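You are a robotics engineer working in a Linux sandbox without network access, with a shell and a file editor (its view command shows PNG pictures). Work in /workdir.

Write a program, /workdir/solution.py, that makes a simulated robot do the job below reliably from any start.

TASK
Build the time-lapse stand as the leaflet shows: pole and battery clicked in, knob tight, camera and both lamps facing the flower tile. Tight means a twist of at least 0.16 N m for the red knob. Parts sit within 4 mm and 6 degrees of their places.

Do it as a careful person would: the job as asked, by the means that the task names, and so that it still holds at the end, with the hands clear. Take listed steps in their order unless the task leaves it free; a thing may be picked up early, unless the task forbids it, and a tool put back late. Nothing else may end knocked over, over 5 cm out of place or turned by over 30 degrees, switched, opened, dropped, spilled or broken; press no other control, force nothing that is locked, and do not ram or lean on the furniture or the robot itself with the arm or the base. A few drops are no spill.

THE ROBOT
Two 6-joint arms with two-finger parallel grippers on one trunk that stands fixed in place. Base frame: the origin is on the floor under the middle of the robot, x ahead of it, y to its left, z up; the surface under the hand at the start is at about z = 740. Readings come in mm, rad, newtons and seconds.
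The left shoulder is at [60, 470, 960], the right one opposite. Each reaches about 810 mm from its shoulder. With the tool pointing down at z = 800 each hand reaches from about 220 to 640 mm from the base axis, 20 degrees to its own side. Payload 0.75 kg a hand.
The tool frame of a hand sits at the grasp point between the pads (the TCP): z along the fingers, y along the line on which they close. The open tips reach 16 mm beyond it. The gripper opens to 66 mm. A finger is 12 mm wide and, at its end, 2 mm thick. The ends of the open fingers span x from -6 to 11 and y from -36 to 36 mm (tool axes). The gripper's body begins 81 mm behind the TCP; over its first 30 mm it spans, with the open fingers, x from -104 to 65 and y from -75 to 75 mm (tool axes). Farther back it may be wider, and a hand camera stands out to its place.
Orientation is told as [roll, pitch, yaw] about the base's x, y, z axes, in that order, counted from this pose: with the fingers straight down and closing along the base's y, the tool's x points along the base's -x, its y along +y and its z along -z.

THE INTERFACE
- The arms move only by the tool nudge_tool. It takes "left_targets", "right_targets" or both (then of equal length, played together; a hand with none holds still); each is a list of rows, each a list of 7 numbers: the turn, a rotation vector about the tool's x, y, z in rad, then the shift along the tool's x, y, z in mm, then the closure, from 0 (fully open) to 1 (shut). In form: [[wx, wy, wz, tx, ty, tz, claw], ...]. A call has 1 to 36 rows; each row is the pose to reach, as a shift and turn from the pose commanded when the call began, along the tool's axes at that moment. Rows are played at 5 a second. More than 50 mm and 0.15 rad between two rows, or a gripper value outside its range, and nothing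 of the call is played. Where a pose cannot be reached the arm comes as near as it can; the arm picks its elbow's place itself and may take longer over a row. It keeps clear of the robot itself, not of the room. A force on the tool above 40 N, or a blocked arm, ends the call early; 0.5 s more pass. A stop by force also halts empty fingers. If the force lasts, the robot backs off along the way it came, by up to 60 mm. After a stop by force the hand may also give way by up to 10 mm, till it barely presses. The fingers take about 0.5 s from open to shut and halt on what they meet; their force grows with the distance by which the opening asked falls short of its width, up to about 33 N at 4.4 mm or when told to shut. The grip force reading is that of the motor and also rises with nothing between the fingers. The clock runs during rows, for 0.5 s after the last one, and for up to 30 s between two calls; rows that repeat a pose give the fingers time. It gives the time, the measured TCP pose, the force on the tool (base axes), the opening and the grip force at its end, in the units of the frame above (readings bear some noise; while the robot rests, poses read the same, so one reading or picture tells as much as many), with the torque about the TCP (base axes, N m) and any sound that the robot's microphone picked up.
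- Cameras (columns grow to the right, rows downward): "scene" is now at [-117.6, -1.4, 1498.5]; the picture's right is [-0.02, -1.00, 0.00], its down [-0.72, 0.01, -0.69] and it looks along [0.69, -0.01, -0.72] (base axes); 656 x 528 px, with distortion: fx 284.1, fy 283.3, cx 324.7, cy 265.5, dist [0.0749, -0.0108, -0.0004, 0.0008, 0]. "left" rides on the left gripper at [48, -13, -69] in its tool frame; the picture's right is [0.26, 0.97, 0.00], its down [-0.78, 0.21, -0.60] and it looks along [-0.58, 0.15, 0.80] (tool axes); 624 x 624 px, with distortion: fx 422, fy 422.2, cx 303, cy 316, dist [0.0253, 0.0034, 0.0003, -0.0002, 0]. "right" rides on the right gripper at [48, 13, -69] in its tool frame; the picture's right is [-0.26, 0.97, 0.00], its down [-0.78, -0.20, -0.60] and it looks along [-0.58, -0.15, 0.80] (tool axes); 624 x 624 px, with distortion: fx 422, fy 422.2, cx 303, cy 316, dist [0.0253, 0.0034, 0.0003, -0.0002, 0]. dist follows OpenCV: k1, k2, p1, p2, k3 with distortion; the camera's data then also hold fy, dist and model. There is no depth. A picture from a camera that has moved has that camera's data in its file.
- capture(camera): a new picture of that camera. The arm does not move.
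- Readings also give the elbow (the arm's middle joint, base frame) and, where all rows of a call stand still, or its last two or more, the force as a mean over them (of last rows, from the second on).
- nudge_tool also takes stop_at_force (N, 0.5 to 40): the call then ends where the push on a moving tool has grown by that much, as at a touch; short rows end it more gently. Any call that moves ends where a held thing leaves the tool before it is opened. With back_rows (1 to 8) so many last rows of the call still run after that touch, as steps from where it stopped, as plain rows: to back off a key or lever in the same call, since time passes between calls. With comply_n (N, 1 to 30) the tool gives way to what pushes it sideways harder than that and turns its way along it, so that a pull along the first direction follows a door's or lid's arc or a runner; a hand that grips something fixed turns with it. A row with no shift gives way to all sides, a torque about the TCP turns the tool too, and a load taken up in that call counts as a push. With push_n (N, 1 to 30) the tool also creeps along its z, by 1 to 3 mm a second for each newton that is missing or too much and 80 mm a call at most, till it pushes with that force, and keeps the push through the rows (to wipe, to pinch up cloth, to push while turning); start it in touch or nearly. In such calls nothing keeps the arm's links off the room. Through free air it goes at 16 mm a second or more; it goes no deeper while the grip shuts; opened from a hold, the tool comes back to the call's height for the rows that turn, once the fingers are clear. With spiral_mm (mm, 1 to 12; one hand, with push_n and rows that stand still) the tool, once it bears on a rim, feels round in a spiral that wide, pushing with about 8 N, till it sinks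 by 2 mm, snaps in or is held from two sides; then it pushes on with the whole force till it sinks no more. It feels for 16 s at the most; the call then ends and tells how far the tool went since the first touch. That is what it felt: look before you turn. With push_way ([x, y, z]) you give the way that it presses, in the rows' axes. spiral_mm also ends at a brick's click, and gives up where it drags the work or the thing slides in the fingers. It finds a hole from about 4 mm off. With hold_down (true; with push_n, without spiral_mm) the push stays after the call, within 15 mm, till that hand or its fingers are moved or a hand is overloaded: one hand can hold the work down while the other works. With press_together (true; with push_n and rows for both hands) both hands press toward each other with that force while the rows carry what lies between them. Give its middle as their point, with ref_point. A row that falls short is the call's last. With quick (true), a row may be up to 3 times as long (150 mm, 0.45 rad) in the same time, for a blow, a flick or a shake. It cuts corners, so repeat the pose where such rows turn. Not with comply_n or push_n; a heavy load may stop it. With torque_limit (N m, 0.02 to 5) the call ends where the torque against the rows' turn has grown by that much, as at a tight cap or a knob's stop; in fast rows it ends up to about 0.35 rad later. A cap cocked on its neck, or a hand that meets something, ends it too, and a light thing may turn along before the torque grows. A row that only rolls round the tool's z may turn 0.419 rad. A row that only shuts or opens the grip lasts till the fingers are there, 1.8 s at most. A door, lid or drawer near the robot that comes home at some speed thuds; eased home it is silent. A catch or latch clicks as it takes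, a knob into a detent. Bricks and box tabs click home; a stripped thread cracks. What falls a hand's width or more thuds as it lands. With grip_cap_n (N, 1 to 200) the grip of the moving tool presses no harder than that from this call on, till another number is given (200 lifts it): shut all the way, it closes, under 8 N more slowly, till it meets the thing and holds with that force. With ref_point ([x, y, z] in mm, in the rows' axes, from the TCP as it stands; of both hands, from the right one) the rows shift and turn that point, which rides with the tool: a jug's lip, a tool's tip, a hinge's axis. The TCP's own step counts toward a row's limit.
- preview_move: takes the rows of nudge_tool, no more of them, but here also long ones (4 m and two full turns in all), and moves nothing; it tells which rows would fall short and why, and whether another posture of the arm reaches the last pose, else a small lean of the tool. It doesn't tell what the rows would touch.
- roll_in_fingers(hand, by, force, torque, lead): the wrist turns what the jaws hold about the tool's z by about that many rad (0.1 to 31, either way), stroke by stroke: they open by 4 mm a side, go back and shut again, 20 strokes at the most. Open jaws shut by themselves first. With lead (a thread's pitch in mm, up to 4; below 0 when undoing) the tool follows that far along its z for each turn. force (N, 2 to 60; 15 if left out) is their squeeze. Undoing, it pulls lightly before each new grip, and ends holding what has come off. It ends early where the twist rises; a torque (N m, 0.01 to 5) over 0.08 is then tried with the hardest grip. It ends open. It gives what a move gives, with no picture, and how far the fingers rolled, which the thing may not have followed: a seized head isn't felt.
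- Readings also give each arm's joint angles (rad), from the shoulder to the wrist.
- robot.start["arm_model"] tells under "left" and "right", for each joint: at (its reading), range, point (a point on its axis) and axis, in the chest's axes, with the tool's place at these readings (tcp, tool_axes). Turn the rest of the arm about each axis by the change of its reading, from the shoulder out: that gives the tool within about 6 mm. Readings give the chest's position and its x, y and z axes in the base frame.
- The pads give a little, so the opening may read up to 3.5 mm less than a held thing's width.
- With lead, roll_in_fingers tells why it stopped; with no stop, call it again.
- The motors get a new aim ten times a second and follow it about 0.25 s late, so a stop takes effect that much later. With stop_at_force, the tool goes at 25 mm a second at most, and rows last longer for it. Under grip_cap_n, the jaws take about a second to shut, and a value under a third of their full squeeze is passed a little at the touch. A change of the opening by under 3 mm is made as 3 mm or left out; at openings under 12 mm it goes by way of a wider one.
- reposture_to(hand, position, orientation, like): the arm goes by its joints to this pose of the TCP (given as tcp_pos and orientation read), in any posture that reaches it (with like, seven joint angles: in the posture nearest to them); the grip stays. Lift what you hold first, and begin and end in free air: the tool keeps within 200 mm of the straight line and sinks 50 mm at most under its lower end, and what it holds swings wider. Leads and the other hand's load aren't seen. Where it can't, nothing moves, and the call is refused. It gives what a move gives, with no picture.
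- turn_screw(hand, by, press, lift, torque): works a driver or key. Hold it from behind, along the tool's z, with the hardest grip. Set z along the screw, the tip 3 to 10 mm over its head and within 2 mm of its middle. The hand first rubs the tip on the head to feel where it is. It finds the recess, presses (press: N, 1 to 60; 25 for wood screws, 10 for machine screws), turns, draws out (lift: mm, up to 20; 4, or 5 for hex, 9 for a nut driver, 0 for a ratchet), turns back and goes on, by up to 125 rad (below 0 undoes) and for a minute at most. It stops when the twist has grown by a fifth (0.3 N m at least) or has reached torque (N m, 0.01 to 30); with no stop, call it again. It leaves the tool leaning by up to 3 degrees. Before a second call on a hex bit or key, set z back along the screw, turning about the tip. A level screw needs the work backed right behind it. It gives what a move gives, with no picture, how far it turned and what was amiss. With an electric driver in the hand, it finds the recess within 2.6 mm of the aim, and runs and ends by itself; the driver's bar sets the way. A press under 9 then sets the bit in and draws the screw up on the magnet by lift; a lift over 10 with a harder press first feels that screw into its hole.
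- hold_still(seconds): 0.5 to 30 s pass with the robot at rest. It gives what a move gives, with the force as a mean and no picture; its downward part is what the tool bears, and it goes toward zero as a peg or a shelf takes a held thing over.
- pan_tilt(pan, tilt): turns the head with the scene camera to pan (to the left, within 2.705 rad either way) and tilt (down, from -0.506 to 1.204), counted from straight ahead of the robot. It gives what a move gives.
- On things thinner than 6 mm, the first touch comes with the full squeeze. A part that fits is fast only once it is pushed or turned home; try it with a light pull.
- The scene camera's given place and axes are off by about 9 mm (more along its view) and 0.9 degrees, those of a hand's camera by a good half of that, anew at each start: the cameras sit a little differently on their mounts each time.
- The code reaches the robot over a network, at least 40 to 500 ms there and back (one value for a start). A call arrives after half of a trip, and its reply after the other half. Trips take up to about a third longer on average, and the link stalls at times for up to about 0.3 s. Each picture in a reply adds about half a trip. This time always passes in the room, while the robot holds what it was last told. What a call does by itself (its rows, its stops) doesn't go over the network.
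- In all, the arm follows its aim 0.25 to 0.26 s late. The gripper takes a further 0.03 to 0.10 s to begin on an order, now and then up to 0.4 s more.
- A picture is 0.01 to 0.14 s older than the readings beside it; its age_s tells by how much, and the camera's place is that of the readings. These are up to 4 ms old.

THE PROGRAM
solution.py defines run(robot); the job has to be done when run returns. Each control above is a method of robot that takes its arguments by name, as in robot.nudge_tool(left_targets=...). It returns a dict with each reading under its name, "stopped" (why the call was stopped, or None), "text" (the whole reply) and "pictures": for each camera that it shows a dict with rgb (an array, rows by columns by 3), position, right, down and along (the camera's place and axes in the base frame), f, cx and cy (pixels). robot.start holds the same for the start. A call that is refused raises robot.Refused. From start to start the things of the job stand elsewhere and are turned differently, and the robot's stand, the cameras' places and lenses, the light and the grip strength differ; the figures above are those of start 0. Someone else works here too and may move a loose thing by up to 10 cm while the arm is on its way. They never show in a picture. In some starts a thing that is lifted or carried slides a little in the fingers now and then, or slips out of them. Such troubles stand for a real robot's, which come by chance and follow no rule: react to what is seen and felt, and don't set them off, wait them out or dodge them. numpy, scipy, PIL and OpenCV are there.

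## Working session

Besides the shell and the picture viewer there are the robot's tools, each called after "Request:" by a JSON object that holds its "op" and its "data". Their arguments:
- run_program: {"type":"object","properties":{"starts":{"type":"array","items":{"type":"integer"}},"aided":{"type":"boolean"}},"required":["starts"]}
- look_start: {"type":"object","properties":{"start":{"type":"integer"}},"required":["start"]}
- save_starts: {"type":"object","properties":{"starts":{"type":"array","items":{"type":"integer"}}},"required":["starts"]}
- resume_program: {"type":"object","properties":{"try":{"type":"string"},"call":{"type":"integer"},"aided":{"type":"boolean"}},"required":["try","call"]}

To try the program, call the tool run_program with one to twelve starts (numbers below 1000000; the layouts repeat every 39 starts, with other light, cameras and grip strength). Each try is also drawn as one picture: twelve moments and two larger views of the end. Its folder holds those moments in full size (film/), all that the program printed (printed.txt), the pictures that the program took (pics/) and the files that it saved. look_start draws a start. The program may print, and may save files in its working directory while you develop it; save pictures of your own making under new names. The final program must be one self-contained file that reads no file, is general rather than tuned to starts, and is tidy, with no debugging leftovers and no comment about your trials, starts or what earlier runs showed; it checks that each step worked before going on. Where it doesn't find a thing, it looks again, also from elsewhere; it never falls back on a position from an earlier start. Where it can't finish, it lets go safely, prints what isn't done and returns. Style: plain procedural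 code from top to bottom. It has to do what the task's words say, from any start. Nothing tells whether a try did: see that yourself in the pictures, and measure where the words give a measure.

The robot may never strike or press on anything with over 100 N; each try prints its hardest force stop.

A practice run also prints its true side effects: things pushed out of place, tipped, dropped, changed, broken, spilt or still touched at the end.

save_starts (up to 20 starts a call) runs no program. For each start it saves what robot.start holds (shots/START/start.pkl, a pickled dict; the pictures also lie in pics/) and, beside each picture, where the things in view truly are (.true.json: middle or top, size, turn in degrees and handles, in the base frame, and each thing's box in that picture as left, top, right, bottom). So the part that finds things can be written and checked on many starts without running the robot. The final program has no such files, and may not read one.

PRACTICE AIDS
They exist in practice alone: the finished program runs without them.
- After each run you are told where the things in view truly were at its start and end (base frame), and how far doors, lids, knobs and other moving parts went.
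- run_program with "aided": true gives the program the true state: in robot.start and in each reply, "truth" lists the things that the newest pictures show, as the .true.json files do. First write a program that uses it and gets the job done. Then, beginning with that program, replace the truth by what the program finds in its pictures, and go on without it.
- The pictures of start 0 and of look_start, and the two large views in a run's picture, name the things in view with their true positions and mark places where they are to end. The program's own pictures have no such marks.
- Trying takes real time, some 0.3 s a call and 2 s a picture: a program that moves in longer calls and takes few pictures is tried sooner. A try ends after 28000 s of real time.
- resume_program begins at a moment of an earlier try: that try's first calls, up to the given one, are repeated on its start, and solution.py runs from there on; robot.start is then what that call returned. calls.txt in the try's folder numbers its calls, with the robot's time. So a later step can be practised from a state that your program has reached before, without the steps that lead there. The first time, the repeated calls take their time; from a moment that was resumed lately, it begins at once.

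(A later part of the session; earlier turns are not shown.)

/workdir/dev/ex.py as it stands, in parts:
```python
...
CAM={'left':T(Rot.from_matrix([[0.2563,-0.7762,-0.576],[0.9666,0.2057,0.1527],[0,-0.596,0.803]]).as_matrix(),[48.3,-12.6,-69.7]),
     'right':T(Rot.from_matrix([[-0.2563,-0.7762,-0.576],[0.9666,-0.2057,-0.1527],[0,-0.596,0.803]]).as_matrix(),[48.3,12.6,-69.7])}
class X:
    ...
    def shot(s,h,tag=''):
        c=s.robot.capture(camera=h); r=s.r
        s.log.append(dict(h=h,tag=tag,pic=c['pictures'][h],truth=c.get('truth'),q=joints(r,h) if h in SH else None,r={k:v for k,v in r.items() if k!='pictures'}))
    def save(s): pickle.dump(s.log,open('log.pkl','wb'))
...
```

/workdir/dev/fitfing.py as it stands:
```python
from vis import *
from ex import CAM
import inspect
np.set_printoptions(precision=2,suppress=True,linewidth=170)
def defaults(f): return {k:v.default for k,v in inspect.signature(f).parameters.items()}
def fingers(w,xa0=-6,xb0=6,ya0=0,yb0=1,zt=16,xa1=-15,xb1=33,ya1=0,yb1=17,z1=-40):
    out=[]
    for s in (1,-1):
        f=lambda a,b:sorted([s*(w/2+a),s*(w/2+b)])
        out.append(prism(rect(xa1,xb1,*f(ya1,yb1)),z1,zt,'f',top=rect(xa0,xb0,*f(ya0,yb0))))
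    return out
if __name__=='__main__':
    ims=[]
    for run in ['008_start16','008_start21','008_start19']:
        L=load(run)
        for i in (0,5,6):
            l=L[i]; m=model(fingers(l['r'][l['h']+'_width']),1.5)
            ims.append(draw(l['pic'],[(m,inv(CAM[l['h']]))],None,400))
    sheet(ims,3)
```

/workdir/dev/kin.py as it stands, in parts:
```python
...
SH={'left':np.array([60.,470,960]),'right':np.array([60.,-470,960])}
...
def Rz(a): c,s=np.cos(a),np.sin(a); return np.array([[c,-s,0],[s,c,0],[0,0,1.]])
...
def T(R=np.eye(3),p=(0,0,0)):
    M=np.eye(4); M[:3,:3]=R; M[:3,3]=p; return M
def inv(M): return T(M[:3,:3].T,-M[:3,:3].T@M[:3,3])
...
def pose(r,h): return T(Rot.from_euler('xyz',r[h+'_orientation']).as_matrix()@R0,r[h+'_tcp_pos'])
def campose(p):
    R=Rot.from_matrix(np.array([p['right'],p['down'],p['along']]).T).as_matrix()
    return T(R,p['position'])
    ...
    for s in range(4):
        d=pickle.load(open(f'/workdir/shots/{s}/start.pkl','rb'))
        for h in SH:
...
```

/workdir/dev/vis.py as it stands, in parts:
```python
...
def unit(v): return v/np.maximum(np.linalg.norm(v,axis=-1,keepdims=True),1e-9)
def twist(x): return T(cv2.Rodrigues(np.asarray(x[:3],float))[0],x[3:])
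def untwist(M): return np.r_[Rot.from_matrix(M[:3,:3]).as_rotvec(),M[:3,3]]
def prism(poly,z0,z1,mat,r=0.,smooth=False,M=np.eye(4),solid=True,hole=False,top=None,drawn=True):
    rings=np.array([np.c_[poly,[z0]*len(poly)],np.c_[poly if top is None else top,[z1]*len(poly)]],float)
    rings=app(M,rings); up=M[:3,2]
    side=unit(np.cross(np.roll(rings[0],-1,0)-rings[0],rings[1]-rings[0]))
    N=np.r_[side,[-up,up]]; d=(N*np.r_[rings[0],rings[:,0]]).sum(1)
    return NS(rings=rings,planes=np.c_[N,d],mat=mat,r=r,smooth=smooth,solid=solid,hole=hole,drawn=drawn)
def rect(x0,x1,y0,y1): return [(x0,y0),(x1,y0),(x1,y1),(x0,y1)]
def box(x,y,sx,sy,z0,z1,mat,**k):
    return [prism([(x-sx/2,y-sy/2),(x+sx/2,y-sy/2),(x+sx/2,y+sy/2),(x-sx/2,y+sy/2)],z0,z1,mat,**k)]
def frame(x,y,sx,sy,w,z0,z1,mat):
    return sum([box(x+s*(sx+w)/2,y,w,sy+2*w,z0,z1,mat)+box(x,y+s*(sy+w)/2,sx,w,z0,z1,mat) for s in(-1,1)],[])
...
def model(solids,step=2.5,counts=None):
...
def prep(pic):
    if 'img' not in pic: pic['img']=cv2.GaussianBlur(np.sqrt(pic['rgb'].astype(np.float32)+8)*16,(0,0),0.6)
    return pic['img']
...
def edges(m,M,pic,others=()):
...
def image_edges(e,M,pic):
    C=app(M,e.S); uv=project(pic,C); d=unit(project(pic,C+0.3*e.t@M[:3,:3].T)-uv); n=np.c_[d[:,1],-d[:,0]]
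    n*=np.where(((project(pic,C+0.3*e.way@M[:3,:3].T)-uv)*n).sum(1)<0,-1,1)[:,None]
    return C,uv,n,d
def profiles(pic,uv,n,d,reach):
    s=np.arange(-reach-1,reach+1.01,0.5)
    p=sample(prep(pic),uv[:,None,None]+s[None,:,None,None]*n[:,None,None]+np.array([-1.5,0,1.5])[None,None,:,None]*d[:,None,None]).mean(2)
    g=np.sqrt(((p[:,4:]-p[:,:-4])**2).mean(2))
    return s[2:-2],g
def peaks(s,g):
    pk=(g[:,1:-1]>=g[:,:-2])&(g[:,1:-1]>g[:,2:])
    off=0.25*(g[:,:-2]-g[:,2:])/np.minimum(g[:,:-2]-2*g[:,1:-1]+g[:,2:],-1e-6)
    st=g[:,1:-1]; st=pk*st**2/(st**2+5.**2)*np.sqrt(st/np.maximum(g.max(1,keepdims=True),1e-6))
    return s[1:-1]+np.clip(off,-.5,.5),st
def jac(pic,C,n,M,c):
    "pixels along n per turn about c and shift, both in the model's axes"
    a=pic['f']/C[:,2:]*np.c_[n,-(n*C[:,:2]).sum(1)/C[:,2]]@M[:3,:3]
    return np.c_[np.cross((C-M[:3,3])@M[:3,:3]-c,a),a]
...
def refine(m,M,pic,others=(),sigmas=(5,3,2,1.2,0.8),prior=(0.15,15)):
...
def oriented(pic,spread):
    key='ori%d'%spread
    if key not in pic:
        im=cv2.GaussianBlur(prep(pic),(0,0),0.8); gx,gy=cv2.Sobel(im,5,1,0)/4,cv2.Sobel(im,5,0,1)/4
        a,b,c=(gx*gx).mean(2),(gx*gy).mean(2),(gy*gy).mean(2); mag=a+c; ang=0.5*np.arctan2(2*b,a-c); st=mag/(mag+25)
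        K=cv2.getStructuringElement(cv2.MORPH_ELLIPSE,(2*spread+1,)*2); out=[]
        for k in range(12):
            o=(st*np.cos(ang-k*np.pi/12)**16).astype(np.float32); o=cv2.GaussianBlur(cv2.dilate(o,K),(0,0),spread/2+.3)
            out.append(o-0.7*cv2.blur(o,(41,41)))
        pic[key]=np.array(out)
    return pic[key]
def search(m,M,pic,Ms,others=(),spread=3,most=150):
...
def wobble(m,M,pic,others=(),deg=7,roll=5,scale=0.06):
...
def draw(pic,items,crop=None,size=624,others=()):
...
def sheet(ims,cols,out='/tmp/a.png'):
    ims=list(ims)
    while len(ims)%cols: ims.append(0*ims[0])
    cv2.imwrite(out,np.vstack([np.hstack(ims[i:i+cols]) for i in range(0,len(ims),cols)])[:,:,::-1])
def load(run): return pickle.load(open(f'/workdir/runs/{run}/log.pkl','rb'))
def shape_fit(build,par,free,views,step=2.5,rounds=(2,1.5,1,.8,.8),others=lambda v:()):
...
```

View /tmp/a.png

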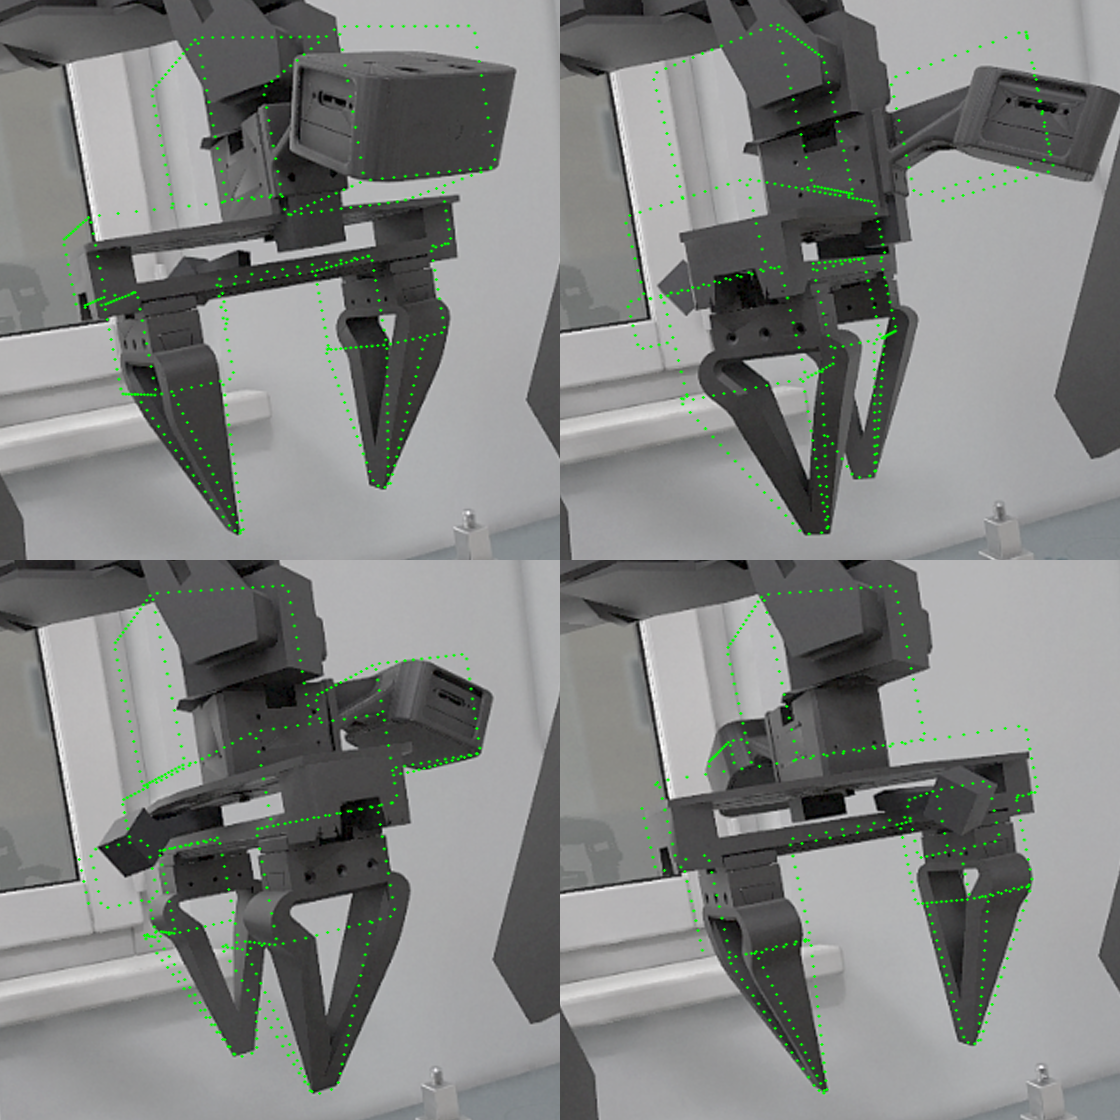

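```bash
cd /workdir/dev; cat > fitfing3.py <<'E'
from fitfing import *
par=dict(xa0=-5,xb0=5,ya0=1.5,yb0=1.6,zt=16,xa1=-21.3,xb1=14.4,ya1=4.6,yb1=21.9)
def build(w,p):
    q=dict(p)
    for k in ('xa','xb','ya','yb'): q[k+'1']=p[k+'1']+(p[k+'1']-p[k+'0'])*0.4
    return fingers(w,z1=p['zt']-46*1.4,**q)
def mount(pic,h,m):
    M=inv(CAM[h]); g=np.arange(-12,12.1,1.5)
    Ms=np.array([T(p=[a,b,c])@M for a in g for b in g for c in np.arange(-15,16,3)])
    sc=search(m,M,pic,Ms,spread=4); best=None
    for i in np.argsort(-sc)[:4]:
        f=refine(m,Ms[i],pic,prior=(0.006,6))
        if best is None or f.score>best.score: best=f
    return best
groups=[]
m=model(build(66,par),1.5); m.ok&=m.P[:,2]>-46
for s in range(39):
    d=pickle.load(open(f'/workdir/shots/{s}/start.pkl','rb'))
    for h in SH:
        f=mount(d['pictures'][h],h,m); groups.append(NS(h=h,M=f.M,pics=[(d['pictures'][h],66)],score=f.score))
        for k in list(d['pictures'][h]):
            if k.startswith('ori'): del d['pictures'][h][k]
for run in ['008_start16','008_start21','008_start19']:
    L=load(run)
    for h,idx in (('left',(0,1,2)),('right',(5,6,7))):
        f=mount(L[idx[0]]['pic'],h,m); groups.append(NS(h=h,M=f.M,pics=[(L[i]['pic'],L[i]['r'][h+'_width']) for i in idx],score=f.score))
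print(np.round([g.score for g in groups],2))
free=list(par); W=np.diag(1/np.array([.006]*3+[3.5,3.5,5])**2)
for it,sg in enumerate((3,3,2,2,2,1.5,1.5,1,1,1)):
    A=np.eye(len(free))*0.3; b=np.zeros(len(free)); cache={}
    for g in groups:
        Js,Ks,ws,rs=[],[],[],[]
        for pic,w in g.pics:
            w=round(w)
            if w not in cache:
                m=model(build(w,par),1.5); m.ok&=m.P[:,2]>(-46 if w>40 else -5); cache[w]=m,[model(build(w,{**par,k:par[k]+.02}),1.5,m.counts) for k in free]
            m,ms=cache[w]; e=edges(m,g.M,pic); C,uv,n,d=image_edges(e,g.M,pic); pos,st=peaks(*profiles(pic,uv,n,d,int(2.5*sg+1.5)))
            k=st*np.exp(-0.5*(pos/sg)**2); tot=k.sum(1); r=(k*pos).sum(1)/(tot+1e-9); wt=e.w*tot/(tot+0.15)
            J=jac(pic,C,n,np.eye(4),np.zeros(3)); Jo=jac(pic,C,n,g.M,np.zeros(3))
            Ks.append(np.array([((o.P[e.i]-m.P[e.i])*Jo[:,3:]).sum(1)/.02 for o in ms]).T); Js.append(J); ws.append(wt*0.3); rs.append(r)
        J,K,w,r=np.vstack(Js),np.vstack(Ks),np.concatenate(ws)[:,None],np.concatenate(rs)
        x0=untwist(g.M@CAM[g.h]); Hi=np.linalg.inv(J.T@(w*J)+W); HK=J.T@(w*K); gj=J.T@(w[:,0]*r)-W@x0
        A+=K.T@(w*K)-HK.T@Hi@HK; b+=K.T@(w[:,0]*r)-HK.T@Hi@gj; g.s=(Hi,HK,gj)
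    x=np.linalg.solve(A,b)
    for k,dx in zip(free,x): par[k]+=dx
    for g in groups: Hi,HK,gj=g.s; g.M=twist(Hi@(gj-HK@x))@g.M
    X=np.array([untwist(g.M@CAM[g.h]) for g in groups])*[57,57,57,1,1,1]
    if it%3==0: print({k:round(float(v),2) for k,v in par.items()},X.mean(0),X.std(0))
print(np.sqrt(np.diag(np.linalg.inv(A))))
m=model(build(66,par),1.5)
sheet([draw(g.pics[0][0],[(m,g.M)],None,400) for g in sorted(groups,key=lambda g:g.score)[:3]],3)
E
time python3 fitfing3.py
```

```text
[0.69 0.61 0.65 0.61 0.67 0.61 0.6  0.61 0.51 0.43 0.58 0.52 0.69 0.55 0.63 0.69 0.59 0.62 0.71 0.58 0.55 0.57 0.58 0.58 0.66 0.55 0.55 0.64 0.57 0.58 0.51 0.6  0.56
 0.6  0.63 0.65 0.65 0.57 0.59 0.6  0.63 0.59 0.63 0.59 0.71 0.6  0.58 0.59 0.61 0.65 0.71 0.66 0.58 0.6  0.58 0.59 0.59 0.58 0.58 0.58 0.58 0.64 0.6  0.58 0.62 0.6
 0.67 0.53 0.66 0.57 0.65 0.56 0.65 0.65 0.57 0.54 0.61 0.66 0.67 0.59 0.62 0.71 0.65 0.64]
{'xa0': -1.93, 'xb0': 8.32, 'ya0': 0.62, 'yb0': 1.01, 'zt': 17.46, 'xa1': -16.86, 'xb1': 17.81, 'ya1': 3.93, 'yb1': 20.8} [-0.05 -0.04  0.04 -0.29 -0.48 -0.62] [0.39 0.55 0.36 3.2  2.7  6.03]
{'xa0': -0.61, 'xb0': 9.59, 'ya0': 0.08, 'yb0': 1.26, 'zt': 15.92, 'xa1': -16.26, 'xb1': 18.6, 'ya1': 4.15, 'yb1': 21.7} [-0.05 -0.04  0.04 -0.27 -0.01 -0.04] [0.35 0.33 0.33 3.1  2.76 5.97]
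{'xa0': -0.55, 'xb0': 9.56, 'ya0': 0.04, 'yb0': 1.51, 'zt': 15.8, 'xa1': -16.38, 'xb1': 18.6, 'ya1': 4.21, 'yb1': 21.78} [-0.05 -0.03  0.04 -0.29 -0.02 -0.04] [0.3  0.27 0.32 3.09 2.75 5.94]
{'xa0': -0.54, 'xb0': 9.53, 'ya0': 0.03, 'yb0': 1.6, 'zt': 15.76, 'xa1': -16.43, 'xb1': 18.6, 'ya1': 4.23, 'yb1': 21.81} [-0.05 -0.02  0.05 -0.31 -0.02 -0.04] [0.28 0.24 0.32 3.08 2.74 5.93]
[0.4  0.4  0.04 0.07 0.48 0.41 0.4  0.06 0.12]
real	0m40.417s
user	0m38.632s
sys	0m1.903s
```

View /tmp/a.png

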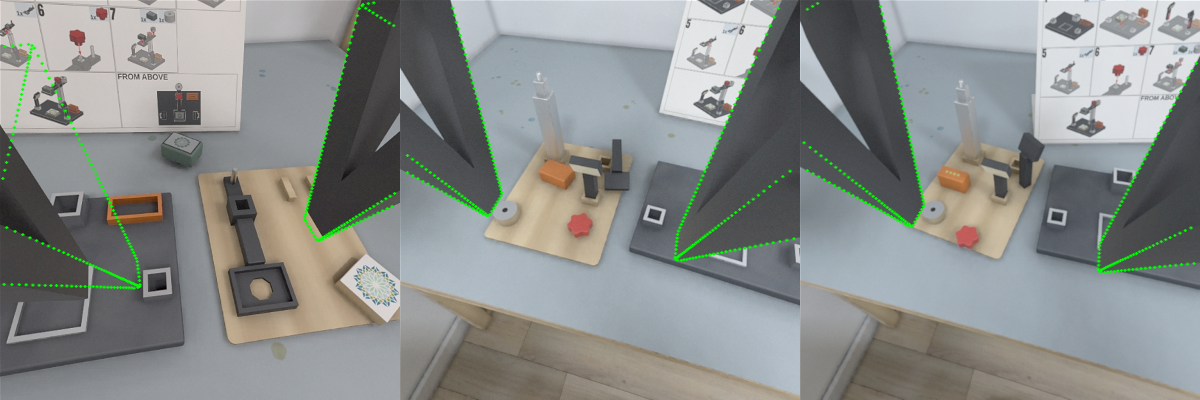

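```bash
cd /workdir/dev; cat > mods.py <<'E'
from vis import *
from ex import CAM
import inspect
np.set_printoptions(precision=2,suppress=True,linewidth=170)
def defaults(f): return {k:v.default for k,v in inspect.signature(f).parameters.items()}
def fingers(w):
    out=[]
    for s in (1,-1):
        f=lambda a,b:sorted([s*(w/2+a),s*(w/2+b)])
        out+=[prism(rect(-22.8,22.2,*f(5.9,29.9)),-48.6,15.8,'f',top=rect(-0.5,9.5,*f(0,1.6))),prism(rect(-26,27,*f(6,33)),-64,-47,'f',drawn=False)]
    return out
_F={}
def fmodel(w):
    w=round(w)
    if w not in _F: m=model(fingers(w),1.5); m.ok&=m.P[:,2]>-44; _F[w]=m
    return _F[w]
def mount(pics,h):
    m=fmodel(66); M=inv(CAM[h]); g=np.arange(-12,12.1,1.5); best=None
    Ms=np.array([T(p=[a,b,c])@M for a in g for b in g for c in np.arange(-21,22,3)])
    sc=sum(search(m,M,p,Ms,spread=4) for p in pics)
    for p in pics:
        for i in np.argsort(-sc)[:2]:
            f=refine(m,Ms[i],p,prior=(0.004,6))
            if best is None or f.score>best.score: best=f
    return best.M
def prepare(run):
    L=load(run)
    for h in SH:
        ls=[l for l in L if l['h']==h and l['r'][h+'_width']>64]
        if not ls: continue
        M=mount([l['pic'] for l in ls[:4]],h)
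        for l in L:
            if l['h']==h: l['mount']=M; l['occ']=[(fmodel(l['r'][h+'_width']),M,0.8)]
    for l in L: tidy(l['pic'])
    return L
def tidy(p):
    for k in list(p):
        if k.startswith('ori'): del p[k]
def true_pose(L,name,k=0):
    t=[t for t in L[0]['r']['truth'] if t['name']==name] or [t for l in L for t in l['truth'] or [] if t['name']==name]
    return t[k]
def base(W=250,D=190,H=18,r=2.5,ty=-40,ti=58,tw=4,th=5,lx=102,ly=-40,li=18,lw=5,lh=18,py=65,pi=27,pw=5,ph=28,bx=78,by=65,bl=57,bi=27,bw=4,bh=14):
    return box(0,0,W,D,0,H,'dark',r=r)+frame(0,ty,ti,ti,tw,H,H+th,'m')+frame(lx,ly,li,li,lw,H,H+lh,'m')+frame(-lx,ly,li,li,lw,H,H+lh,'m')+frame(0,py,pi,pi,pw,H,H+ph,'m')+frame(bx,by,bl,bi,bw,H,H+bh,'o')
E
cat > fitbase.py <<'E'
from mods import *
par=defaults(base); m=model(base(**par),3); views=[]
for run in ['006_start30','006_start16']:
    L=prepare(run); t=true_pose(L,'stand base'); B=T(Rz(np.radians(t['yaw'])),t['centre'][:2]+[740])
    for l in L:
        if l['tag']!='stand base': continue
        C=campose(l['pic']); f=wobble(m,inv(C)@B,l['pic'],l['occ']); views.append(NS(pic=l['pic'],M=f.M,B=B,C=C,occ=l['occ'])); tidy(l['pic'])
free=[k for k in par if k not in('W','D')]
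oc=lambda v:v.occ
par,m=shape_fit(base,par,['H','ty','lx','ly','py','bx','by','ph','lh','bh'],views,3,(4,3,3,2),oc)
for v in views:
    f=wobble(m,inv(v.C)@v.B,v.pic,v.occ); tidy(v.pic)
    if f.score>v.score: v.M=f.M
par,m=shape_fit(base,par,free,views,3,(2,2,1.5,1,.8,.8),oc)
sheet([draw(v.pic,[(m,v.M)],5,600,v.occ) for v in [views[i] for i in (0,4,10,14)]],2)
E
time python3 fitbase.py
```

```text
H=17.26(0.05), ty=-40.16(0.02), lx=102.00(0.01), ly=-39.99(0.02), py=65.02(0.03), bx=77.96(0.02), by=65.04(0.03), ph=26.13(0.03), lh=18.38(0.02), bh=12.31(0.03) | scores [0.95 0.95 0.95 0.94 0.94 0.95 0.95 0.94 0.92 0.95 0.95 0.94 0.94 0.96 0.94 0.96 0.94 0.92 0.94]
H=18.07(0.07), r=3.44(0.08), ty=-39.94(0.02), ti=57.19(0.02), tw=4.81(0.02), th=3.89(0.03), lx=101.95(0.02), ly=-39.94(0.02), li=18.50(0.03), lw=4.79(0.02), lh=17.92(0.03), py=64.96(0.03), pi=26.32(0.04), pw=4.89(0.03), ph=25.86(0.04), bx=77.95(0.02), by=65.02(0.04), bl=56.51(0.05), bi=26.48(0.05), bw=4.82(0.03), bh=11.80(0.04) | scores [0.91 0.92 0.93 0.92 0.86 0.93 0.93 0.93 0.91 0.92 0.94 0.94 0.91 0.93 0.93 0.95 0.92 0.92 0.94]
real	0m40.107s
user	0m45.866s
sys	0m0.919s
```

View /tmp/a.png

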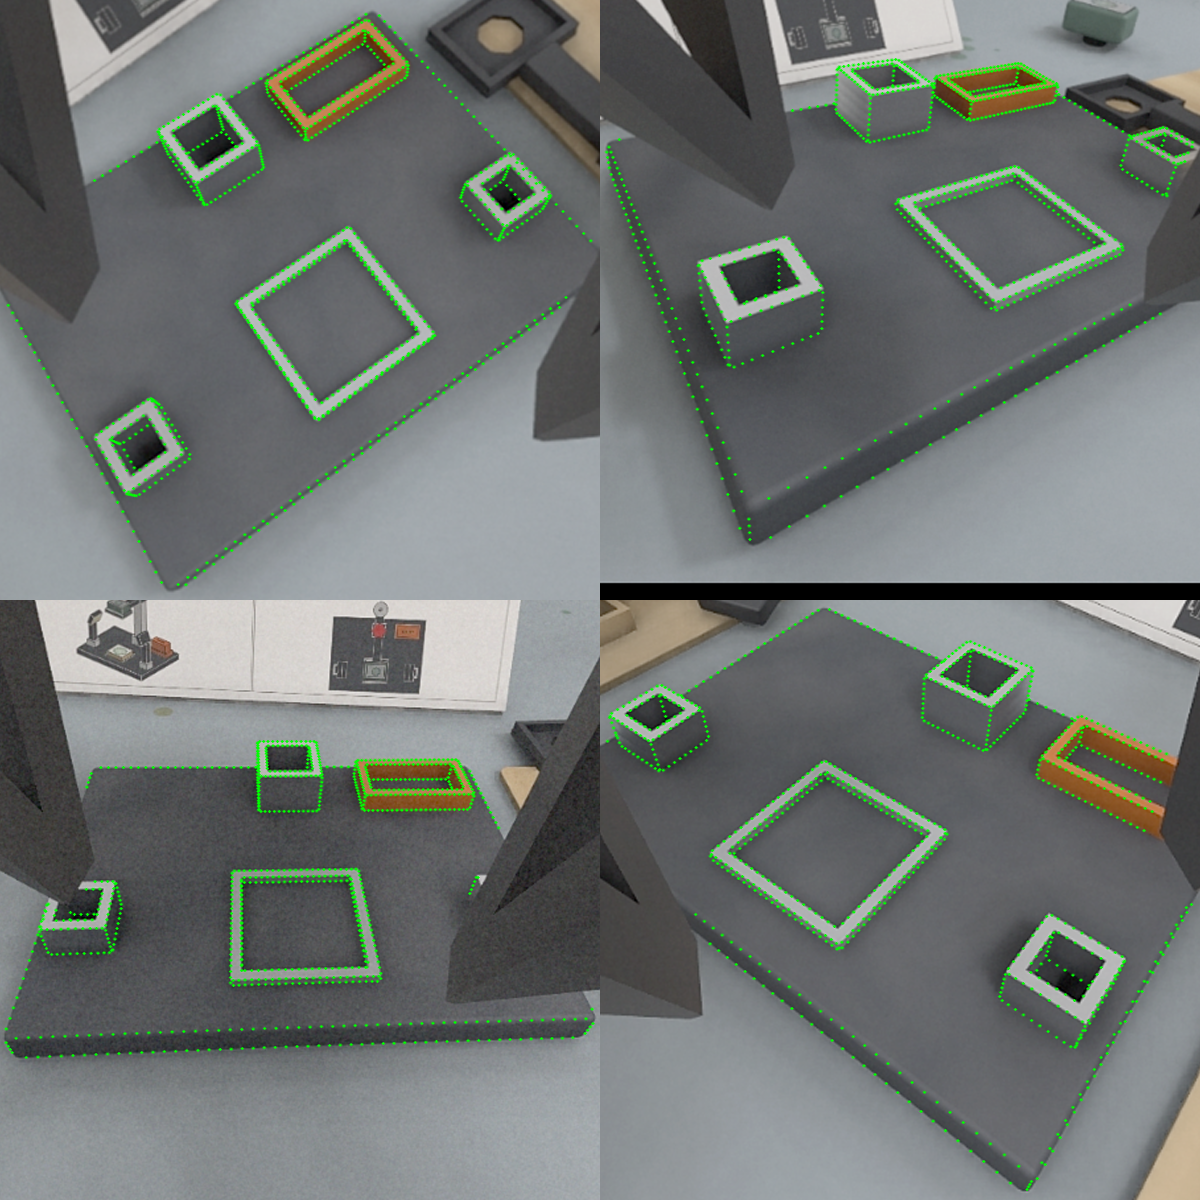

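```bash
cd /workdir/dev; python3 - <<'E'
s=open('vis.py').read()
s=s.replace("cv2.GaussianBlur(np.sqrt(pic['rgb'].astype(np.float32)+8)*16,(0,0),0.6)","cv2.GaussianBlur(pic['rgb'].astype(np.float32),(0,0),0.6)")
s=s.replace("g=np.sqrt(((p[:,4:]-p[:,:-4])**2).mean(2))\n    return s[2:-2],g","g=np.sqrt(((p[:,4:]-p[:,:-4])**2).mean(2))\n    return s[2:-2],g,8/np.sqrt((p[:,4:]+p[:,:-4]).mean(2)/2+8)")
s=s.replace("def peaks(s,g):","def peaks(s,g,gain):")
s=s.replace("st=g[:,1:-1]; st=pk","g=g*gain; st=g[:,1:-1]; st=pk")
s=s.replace("im=cv2.GaussianBlur(prep(pic),(0,0),0.8)","im=cv2.GaussianBlur(np.sqrt(prep(pic)+8)*16,(0,0),0.8)")
open('vis.py','w').write(s)
s=open('mods.py').read()
s=s.replace("H=18,r=2.5,ty=-40,ti=58,tw=4,th=5,lx=102,ly=-40,li=18,lw=5,lh=18,py=65,pi=27,pw=5,ph=28,bx=78,by=65,bl=57,bi=27,bw=4,bh=14","H=18,r=3.4,ty=-40,ti=57.6,tw=4.4,th=4,lx=102,ly=-40,li=19,lw=4.4,lh=18,py=65,pi=26.8,pw=4.4,ph=26,bx=78,by=65,bl=57,bi=27,bw=4.4,bh=12")
open('mods.py','w').write(s)
E
cat > armerr.py <<'E'
from mods import *
par=defaults(base); m=model(base(**par),3); out=[]; views=[]
for run in ['008_start16','008_start21','008_start19']:
    L=prepare(run); t=true_pose(L,'stand base'); B=T(Rz(np.radians(t['yaw'])),t['centre'][:2]+[740])
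    for l in L:
        if l['tag']!='stand base': continue
        C=campose(l['pic']); f=wobble(m,inv(C)@B,l['pic'],l['occ']); tidy(l['pic'])
        if f.score<0.85: print('bad',f.score); continue
        out.append(dict(run=run,h=l['h'],q=l['q'],P=pose(l['r'],l['h']),B=B,M=f.M,mount=l['mount'],H=f.H,cmd=l['cmd'],F=l['r'][l['h']+'_wrist_force'],C=C))
        if len(out)%4==0: views.append(NS(pic=l['pic'],M=f.M,occ=l['occ']))
pickle.dump(out,open('/tmp/armerr.pkl','wb'))
par,m=shape_fit(base,par,[k for k in par if k not in('W','D')],views,3,(1,.8,.8),lambda v:v.occ)
for o in out[:44:2]:
    Tt=o['B']@inv(o['M'])@o['mount']; print(o['h'][0],o['q'],Tt[:3,3]-o['P'][:3,3],np.degrees(Rot.from_matrix(Tt[:3,:3]@o['P'][:3,:3].T).as_rotvec()))
E
time python3 armerr.py
```

```text
bad 0
bad 0
bad 0
bad 0
bad 0
bad 0
bad 0
bad 0
bad 0
bad 0
bad 0.36623875679986156
bad 0.5320546478635991
bad 0.47455070999638593
bad 0.5525702986082408
bad 0
bad 0
bad 0
bad 0
bad 0
bad 0
bad 0
bad 0
bad 0
bad 0
bad 0
bad 0
bad 0
bad 0
bad 0
bad 0
bad 0
H=19.14(0.11), r=4.06(0.10), ty=-39.99(0.02), ti=57.25(0.02), tw=4.77(0.01), th=3.27(0.05), lx=101.94(0.03), ly=-39.99(0.02), li=18.51(0.03), lw=4.81(0.02), lh=17.31(0.05), py=64.93(0.03), pi=26.53(0.03), pw=4.79(0.02), ph=25.37(0.05), bx=77.93(0.02), by=64.92(0.03), bl=56.54(0.04), bi=26.58(0.03), bw=4.79(0.02), bh=11.44(0.05) | scores [0.96 0.92 0.89 0.95 0.89 0.92 0.93 0.93 0.91 0.95 0.94 0.94 0.95 0.9  0.94 0.94 0.87 0.91 0.94 0.92 0.87 0.94 0.96 0.93 0.96]
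l [ 1.18  0.77  0.65 -0.68  1.6  -1.78] [ 0.91 -1.63 -2.22] [-1.73 -2.44  3.82]
l [ 0.83  0.77  0.95  0.18  0.9  -2.78] [-1.14 -0.69 -7.07] [0.52 1.53 3.63]
l [ 0.68  1.09  0.28 -2.44 -1.54 -1.01] [ -0.33   0.5  -10.32] [3.09 1.97 3.93]
l [ 1.11  0.5   1.46 -2.99 -0.82 -2.46] [ 3.07 -1.6  -6.6 ] [ 0.99 -0.12  3.79]
l [ 1.22  0.9   0.62 -0.6   1.39 -2.06] [ 1.3  -0.94 -3.31] [-1.58 -1.39  3.94]
l [ 1.23  0.95  0.58  2.55 -1.37  1.23] [ 2.04 -2.46 -2.71] [-1.86 -1.68  3.67]
r [ 0.97  0.43  1.35 -0.48  1.58 -0.77] [ 8.21 -6.71  1.9 ] [-4.75  0.37  1.68]
l [ 0.74  0.41  1.31 -2.95 -0.82 -0.3 ] [11.24 -1.52  0.66] [-1.03 -1.31  0.26]
l [ 1.05  0.94  0.49 -0.59  2.09 -1.36] [ 1.84  4.91 -0.74] [1.17 1.24 1.08]
l [ 0.51  0.7   1.02 -2.41 -1.39 -1.37] [12.86 -1.42 -2.71] [-0.46 -1.16  0.99]
l [ 0.9   0.79  0.85 -2.96 -1.65 -2.  ] [12.14 -3.96 -2.56] [-1.57 -1.17  0.09]
l [ 0.61  0.82  0.7  -2.56 -1.36 -1.14] [12.25 -1.54 -0.8 ] [-1.06 -1.22  0.96]
l [ 0.64  0.38  1.37 -2.62 -0.92 -0.84] [12.12 -0.89 -0.14] [-0.87 -1.22  0.8 ]
l [ 1.12  0.5   1.38 -0.67  1.05 -1.93] [ 5.73  7.94 -3.31] [1.33 0.7  1.24]
l [ 0.99  0.43  1.21  2.49 -1.26  1.17] [ 9.72 -5.52 -2.41] [-1.34 -0.15 -1.12]
l [ 0.8   0.47  1.26  2.84 -0.95  0.41] [ 9.05 -5.08  0.22] [-1.66 -0.83 -0.67]
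l [0.68 0.51 1.09 0.6  1.27 1.98] [ 2.09  5.62 -4.59] [ 1.15  1.59 -1.33]
l [ 1.03  0.21  1.77  2.26 -0.46  0.7 ] [ 4.91 -3.82 -1.21] [-1.39  0.59 -1.19]
r [ 1.11  0.76  1.02 -0.69  1.15 -1.64] [4.28 3.49 2.41] [-2.95 -3.21  0.44]
r [ 0.76  0.81  0.52 -0.05  1.64 -2.15] [ 0.65 -1.54 -2.73] [-3.85 -1.67 -0.66]
r [ 1.44  0.29  1.84 -0.99  1.19 -0.35] [7.61 8.16 6.91] [-1.54 -4.44  1.54]
r [0.51 0.47 1.32 0.87 1.44 0.54] [ -4.27   0.16 -15.01] [-4.29 -0.28  3.1 ]
real	1m17.635s
user	1m18.877s
sys	0m1.680s
```

```bash
cd /workdir/dev; cat > /tmp/e.py <<'E'
import sys; sys.path.insert(0,'/workdir/dev')
from mods import *
L=load('008_start16')
for l in L[23:]:
    if 'cmd' in l and (l['h']=='left' or l is L[-1]):
        P=pose(l['r'],l['h']); print(l['r']['time'],l['h'][0],l['q'],np.round(P[:3,3]-l['cmd'][:3,3]),round(np.degrees(Rot.from_matrix(P[:3,:3]@l['cmd'][:3,:3].T).magnitude())),(l['r']['stopped'] or '')[:150])
print(L[40]['r']['text'][-600:])
E
python3 /tmp/e.py
```

```text
68.4 l [ 1.18  0.77  0.65 -0.68  1.6  -1.78] [-4. -1. -0.] 0 
70.5 l [ 1.17  0.62  1.33 -0.76  0.64 -2.14] [ -2.  -3. -14.] 1 
72.3 l [ 0.83  0.77  0.95  0.18  0.9  -2.78] [3. 3. 0.] 1 
74.5 l [ 1.25  0.66  1.   -0.83  1.04 -2.32] [ -5.  -4. -13.] 1 
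79.6 l [ 0.68  1.09  0.28 -2.44 -1.54 -1.01] [ 2. -1.  3.] 1 
80.9 l [ 0.74  0.72  1.02 -2.34 -1.14 -1.34] [ 1. -3. -9.] 1 
84.5 l [ 1.11  0.5   1.46 -2.99 -0.82 -2.46] [ -0.  -0. -10.] 1 
88.6 l [ 0.81  0.63  0.96 -2.77 -0.99 -0.55] [-1.  0.  1.] 0 
94.3 l [ 1.22  0.9   0.62 -0.6   1.39 -2.06] [-1. -1.  1.] 0 
103.9 l [ 1.04  0.7   1.13 -0.07  0.82  2.83] [ -1.  -1. -13.] 1 
109.7 l [ 1.23  0.95  0.58  2.55 -1.37  1.23] [2. 1. 2.] 0 
111.4 l [ 0.95  0.83  0.62  2.82 -1.25  0.47] [  1.   1. -16.] 2 
114.8 l [ 0.91  0.86  0.5   1.99 -0.03  1.08] [120. -57. 179.] 79 
116.1 l [ 0.92  0.98  0.23  1.92 -0.02  1.06] [138. -61. 252.] 62 
117.0 l [ 0.92  0.98  0.23  1.92 -0.02  1.06] [ 98. -80. 332.] 85 
120.8 l [0.7  1.2  0.02 1.94 0.93 0.43] [181. -30. 199.] 91 stopped in row 8 (left hand): the arm was blocked; the commanded pose is now the measured one
122.2 l [0.74 1.1  0.12 2.01 1.24 0.42] [ 18.  28. 242.] 106 
126.0 l [0.87 1.15 0.03 3.06 1.42 1.17] [-22.  52. 410.] 162 
127.8 l [0.86 1.15 0.03 2.98 1.89 0.85] [ 27. 151. 282.] 156 
129.1 l [0.85 1.15 0.03 3.06 1.85 0.95] [ 39. 130. 373.] 177 
135.1 l [ 0.6   1.12  0.03  2.42  1.63 -2.26] [134. 123. 377.] 180 
136.8 l [ 0.61  1.11  0.03  2.24  1.57 -2.72] [  9.  51. 279.] 143 
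181.0 r [ 0.84  0.75  0.25 -0.16  0.33 -2.89] [113. 187. 319.] 85 
 row 15 (row 15: joint 4 at its end (1 is at the shoulder); short by 10.0 mm and 0.087 rad)
right_tcp_pos: [278.9, -402.7, 1051.3]
right_orientation: [0.005, -0.004, 0.525]
right_wrist_force: [1.0, -0.3, 0.0]
right_moment: [0.0, 0.03, 0.0]
right_width: 65.5
right_gripper_force: 0.0
right_joint angles: [0.293, -0.431, 0.0, 2.025, 0.005, 1.548, -0.232]
right_elbow: [-8.1, -491.0, 1257.0]
left joints allow a turn about the tool's z of: [4.189, -1.745]
chest position: [-0.2, -0.0, 960.0]
chest axes: [[1.0, 0.0, 0.0], [0.0, 1.0, 0.0], [0.0, 0.0, 1.0]]
head pan, tilt: [-0.188, 0.874]
stops so far: 1
```

```bash
cd /workdir/dev; cat > armfit.py <<'E'
from mods import *
O=pickle.load(open('/tmp/armerr.pkl','rb'))
def feats(h,q):
    M,pts,ax=fk(h,q,True); p=M[:3,3]; R=M[:3,:3]
    J=np.array([np.r_[a,np.cross(a,p-c)] for a,c in zip(ax,pts)]).T
    I=np.eye(3); Z=0*I
    tool=np.block([[R,Z],[Z,R]])
    sk=lambda v:np.cross(np.eye(3),v)
    world=np.block([[I,Z],[-sk(p-SH[h]),I]])
    el,wr=pts[2],pts[3]
    masses=[((SH[h]+el)/2,0.8,1),((el+wr)/2,0.75,2),(wr+R[:,2]*90-R[:,0]*10,0.75,5)]
    tau=np.array([sum(m*9.81*np.cross(c-pts[j],[0,0,-1])@ax[j]/1000 for c,m,k in masses if k>=j) for j in range(6)])
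    links=np.array([np.r_[0,0,0,v] for v in (unit(el-SH[h]),unit(wr-el))]).T
    qq=q*SG[h]
    return dict(joint=(J,.04),toolr=(tool[:,:3],.05),toolp=(tool[:,3:],5),worldr=(world[:,:3],.02),worldp=(world[:,3:],5),grav=(J*tau,.02),sign=(J*np.tanh(tau/0.05),.02),links=(links,2),
        gain=(J*qq,.02),sin=(np.c_[J*np.sin(qq),J*np.cos(qq)],.02),constr=(np.r_[I,Z],.04))
sets=[['joint'],['joint','toolr','toolp'],['joint','toolr','toolp','worldr','worldp'],['joint','toolr','toolp','worldr','worldp','grav'],['joint','toolr','toolp','worldr','worldp','grav','sign'],['joint','toolr','toolp','worldr','worldp','grav','gain'],['joint','toolr','toolp','worldr','worldp','grav','sin'],['joint','toolr','toolp','worldr','worldp','grav','links']]
for run in ['008_start16','008_start21','008_start19']:
  for h in SH:
    os_=[o for o in O if o['run']==run and o['h']==h]
    if len(os_)<10: continue
    print(run,h,len(os_))
    y=[]; Ws=[]
    for o in os_:
        Tt=o['B']@inv(o['M'])@o['mount']; P=fk(h,o['q']); y.append(np.r_[Rot.from_matrix(Tt[:3,:3]@P[:3,:3].T).as_rotvec(),Tt[:3,3]-P[:3,3]])
    y=np.concatenate(y); w=np.tile([1/.003]*3+[1/.6]*3,len(os_))
    for S in sets:
        F=[feats(h,o['q']) for o in os_]
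        A=np.vstack([np.hstack([f[k][0]*f[k][1] for k in S]) for f in F]); Aw=A*w[:,None]
        Hi=np.linalg.inv(Aw.T@Aw+np.eye(A.shape[1])); x=Hi@Aw.T@(y*w); r=(y-A@x).reshape(-1,6)
        loo=np.array([np.linalg.solve(np.eye(6)-Aw[6*i:6*i+6]@Hi@Aw[6*i:6*i+6].T,r[i]*w[:6])/w[:6] for i in range(len(r))])
        print('   ',S[-1],'loo rms deg %.2f mm %.2f'%(np.degrees(np.sqrt((loo[:,:3]**2).sum(1).mean())),np.sqrt((loo[:,3:]**2).sum(1).mean())))
        if S[-1]=='grav':
            i=0; s=''
            for k in S:
                n=F[0][k][0].shape[1]; s+=' %s %s'%(k,np.round(x[i:i+n]*F[0][k][1]*(57.3 if F[0][k][1]<1 else 1),1)); i+=n
            print('      ',s)
E
python3 armfit.py
```

```text
008_start16 left 12
    joint loo rms deg 0.71 mm 3.83
    toolp loo rms deg 0.77 mm 3.94
    worldp loo rms deg 0.66 mm 4.37
    grav loo rms deg 0.81 mm 4.81
        joint [-0.1 -0.7 -0.3  1.2  0.4 -1.8] toolr [-0.2 -0.3 -2.9] toolp [-0.7  0.4 -0.9] worldr [ 1.3 -0.  -0. ] worldp [-1.8 -1.  -2.1] grav [ 0.   0.1 -0.2 -1.6  2.1 -0.7]
    sign loo rms deg 0.81 mm 4.87
    gain loo rms deg 0.84 mm 5.37
    sin loo rms deg 0.77 mm 4.35
    links loo rms deg 0.82 mm 4.84
008_start21 left 22
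    joint loo rms deg 0.64 mm 2.67
    toolp loo rms deg 0.47 mm 2.57
    worldp loo rms deg 0.33 mm 1.82
    grav loo rms deg 0.34 mm 1.82
        joint [ 0.1 -0.4 -0.   0.1  1.9  0. ] toolr [-0.1 -0.3  0. ] toolp [-1.5  0.1  0.5] worldr [0.1 0.5 0. ] worldp [ 7.  -0.2 -2.2] grav [ 0.  -0.   0.1 -0.7 -0.5  0.5]
    sign loo rms deg 0.34 mm 1.83
    gain loo rms deg 0.38 mm 1.77
    sin loo rms deg 0.40 mm 1.90
    links loo rms deg 0.35 mm 1.76
008_start21 right 22
    joint loo rms deg 0.45 mm 3.41
    toolp loo rms deg 0.53 mm 3.21
    worldp loo rms deg 0.31 mm 1.44
    grav loo rms deg 0.31 mm 1.41
        joint [ 0.9  0.6 -1.3 -4.2  1.7  0.2] toolr [ 0.1 -0.1  0.3] toolp [-1.9 -0.   1. ] worldr [-0.  -0.3  0.2] worldp [ 5.8  5.2 -1.7] grav [ 0.  -0.1  0.5 -0.  -0.5  0.1]
    sign loo rms deg 0.31 mm 1.43
    gain loo rms deg 0.31 mm 1.47
    sin loo rms deg 0.34 mm 1.45
    links loo rms deg 0.31 mm 1.41
008_start19 left 22
    joint loo rms deg 0.90 mm 2.85
    toolp loo rms deg 0.50 mm 2.88
    worldp loo rms deg 0.35 mm 2.19
    grav loo rms deg 0.36 mm 2.36
        joint [ 0.7 -0.6  0.3 -2.2  3.1 -0.3] toolr [-0.1 -0.2 -0.5] toolp [-1.   0.5 -0.8] worldr [-0.1 -0.   0.2] worldp [12.3  1.6 -2.2] grav [ 0.   0.1 -0.  -0.1 -0.2  0.3]
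    sign loo rms deg 0.36 mm 2.38
    gain loo rms deg 0.40 mm 2.44
    sin loo rms deg 0.43 mm 2.36
    links loo rms deg 0.37 mm 2.34
008_start19 right 22
    joint loo rms deg 0.47 mm 2.78
    toolp loo rms deg 0.44 mm 2.64
    worldp loo rms deg 0.28 mm 1.17
    grav loo rms deg 0.30 mm 1.25
        joint [ 0.1 -0.  -0.6 -1.1  2.2 -0.9] toolr [ 0.1 -0.1 -1.4] toolp [-1.2  0.2  0.1] worldr [-0.   0.2  0. ] worldp [ 6.   2.3 -2.2] grav [ 0.  -0.   0.2 -0.1 -0.1 -0. ]
    sign loo rms deg 0.30 mm 1.24
    gain loo rms deg 0.29 mm 1.19
    sin loo rms deg 0.29 mm 1.14
    links loo rms deg 0.30 mm 1.25
```

```bash
cd /workdir/dev; cat > /tmp/fr.py <<'E'
import sys; sys.path.insert(0,'/workdir/dev')
from mods import *
for run in ['008_start21','008_start19']:
  L=load(run)
  for h in SH:
    ls=[l for l in L if 'cmd' in l and l['h']==h]; E=[];D=[];Q=[]
    for a,b in zip(ls,ls[1:]):
        qc=min(ik(h,b['cmd'],0),key=lambda q:np.abs(q-b['q']).max()); E.append(b['q']-qc); D.append(b['q']-a['q']); Q.append(b['q'])
    E,D=np.array(E)*1000,np.array(D)
    print(run,h)
    for j in range(6):
        p,n=E[D[:,j]>0.03,j],E[D[:,j]<-0.03,j]
        print('  j%d up %6.1f+-%4.1f  down %6.1f+-%4.1f'%(j,p.mean(),p.std(),n.mean(),n.std()))
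    if h=='left' and run[-2:]=='21':
        for e,d,q in zip(E,D,Q): print(np.round(e),np.sign(d).astype(int),q[1:3])
E
python3 /tmp/fr.py
```

```text
008_start21 left
  j0 up   -0.4+- 3.9  down   -0.1+- 1.6
  j1 up   -1.5+- 4.5  down   23.2+- 2.9
  j2 up   -9.5+- 4.2  down    0.9+- 9.8
  j3 up   -8.4+- 2.5  down    0.4+- 3.7
  j4 up   -5.2+- 4.8  down    3.6+- 4.7
  j5 up   -3.3+- 5.4  down    4.6+- 4.8
[ 0. -2. -0.  3.  5. -1.] [-1  1 -1 -1 -1  1] [0.41 1.31]
[-6. 22. -8. -5. -8. -7.] [ 1 -1  1  1  1 -1] [0.35 1.79]
[ -0.   7. -15.  -8.   4.  -8.] [ 1  1 -1  1  1  1] [0.94 0.49]
[-0. 22. -4. -6.  8. 10.] [ 1 -1  1 -1 -1 -1] [0.31 1.56]
[-1. -0. -3. -1.  0.  3.] [-1  1 -1 -1 -1  1] [0.7  1.02]
[ -3.  23.  -9.   6.  -9. -15.] [ 1 -1  1 -1  1  1] [0.44 1.57]
[-0. -3. -1. -1.  1.  4.] [ 1  1 -1 -1 -1 -1] [0.79 0.85]
[  0.  25. -12. -10.  -8.  -1.] [-1 -1  1  1  1  1] [0.5  1.39]
[-1.  3. -7.  1. -0.  4.] [ 1  1 -1 -1 -1  1] [0.82 0.7 ]
[-5. 18. -5. -2. -6.  4.] [ 1 -1  1 -1  1 -1] [0.24 1.87]
[ 0. -8.  9. -4.  1. -8.] [-1  1 -1  1 -1  1] [0.38 1.37]
[ -1.  -3.  -2. -10.  -4.   6.] [ 1  1 -1  1  1 -1] [0.55 1.36]
[ 1. 23. -5. -7. -4. -7.] [-1 -1  1  1  1  1] [0.5  1.38]
[ 1. 22. -9. -9. 11. -2.] [-1 -1  1  1 -1  1] [0.43 1.6 ]
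[ -0.   1.  -2. -10.  -3.   1.] [ 1  1 -1  1 -1 -1] [0.43 1.21]
[  3.   1. -14.  -1. -11.  -3.] [ 1  1  1 -1  1  1] [0.52 1.36]
[ -4.  25.   4.  -8. -12.   8.] [-1 -1 -1  1  1 -1] [0.47 1.26]
[ 10. -10.  24.   6.  10.  -5.] [ 1  1 -1 -1 -1  1] [0.97 0.49]
[  1.  30. -19.   0.  -1.   3.] [-1 -1  1 -1  1  1] [0.51 1.09]
[ 0. -1. -1. -3.  1. 10.] [ 1  1 -1 -1  1 -1] [0.65 0.92]
[ -3.  21.  -6. -13.   3.   5.] [ 1 -1  1  1 -1 -1] [0.21 1.77]
008_start21 right
  j0 up    0.5+- 2.6  down   -1.1+- 2.4
  j1 up   -5.1+- 5.2  down   22.8+- 5.1
  j2 up   -8.8+- 4.2  down    2.3+- 9.9
  j3 up   -2.1+- 4.1  down    7.9+- 3.3
  j4 up   -0.1+- 5.4  down    2.3+- 8.4
  j5 up   -2.0+- 5.4  down    1.8+- 3.1
008_start19 left
  j0 up   -1.4+- 1.6  down   -0.8+- 2.2
  j1 up   -2.1+- 2.5  down   23.9+- 2.6
  j2 up  -10.4+- 4.2  down    1.6+- 4.8
  j3 up   -6.2+- 6.1  down    4.0+- 3.3
  j4 up   -6.1+- 5.4  down    1.3+- 5.1
  j5 up   -2.9+- 5.3  down    2.9+- 7.1
008_start19 right
  j0 up    0.5+- 2.4  down    1.3+- 2.2
  j1 up    0.3+- 8.0  down   22.0+- 5.4
  j2 up  -11.1+- 3.4  down   -5.2+-15.2
  j3 up   -9.3+- 4.5  down    3.3+- 6.6
  j4 up    2.4+- 9.2  down    7.6+- 4.9
  j5 up   -5.4+- 7.6  down    5.1+- 5.0
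```

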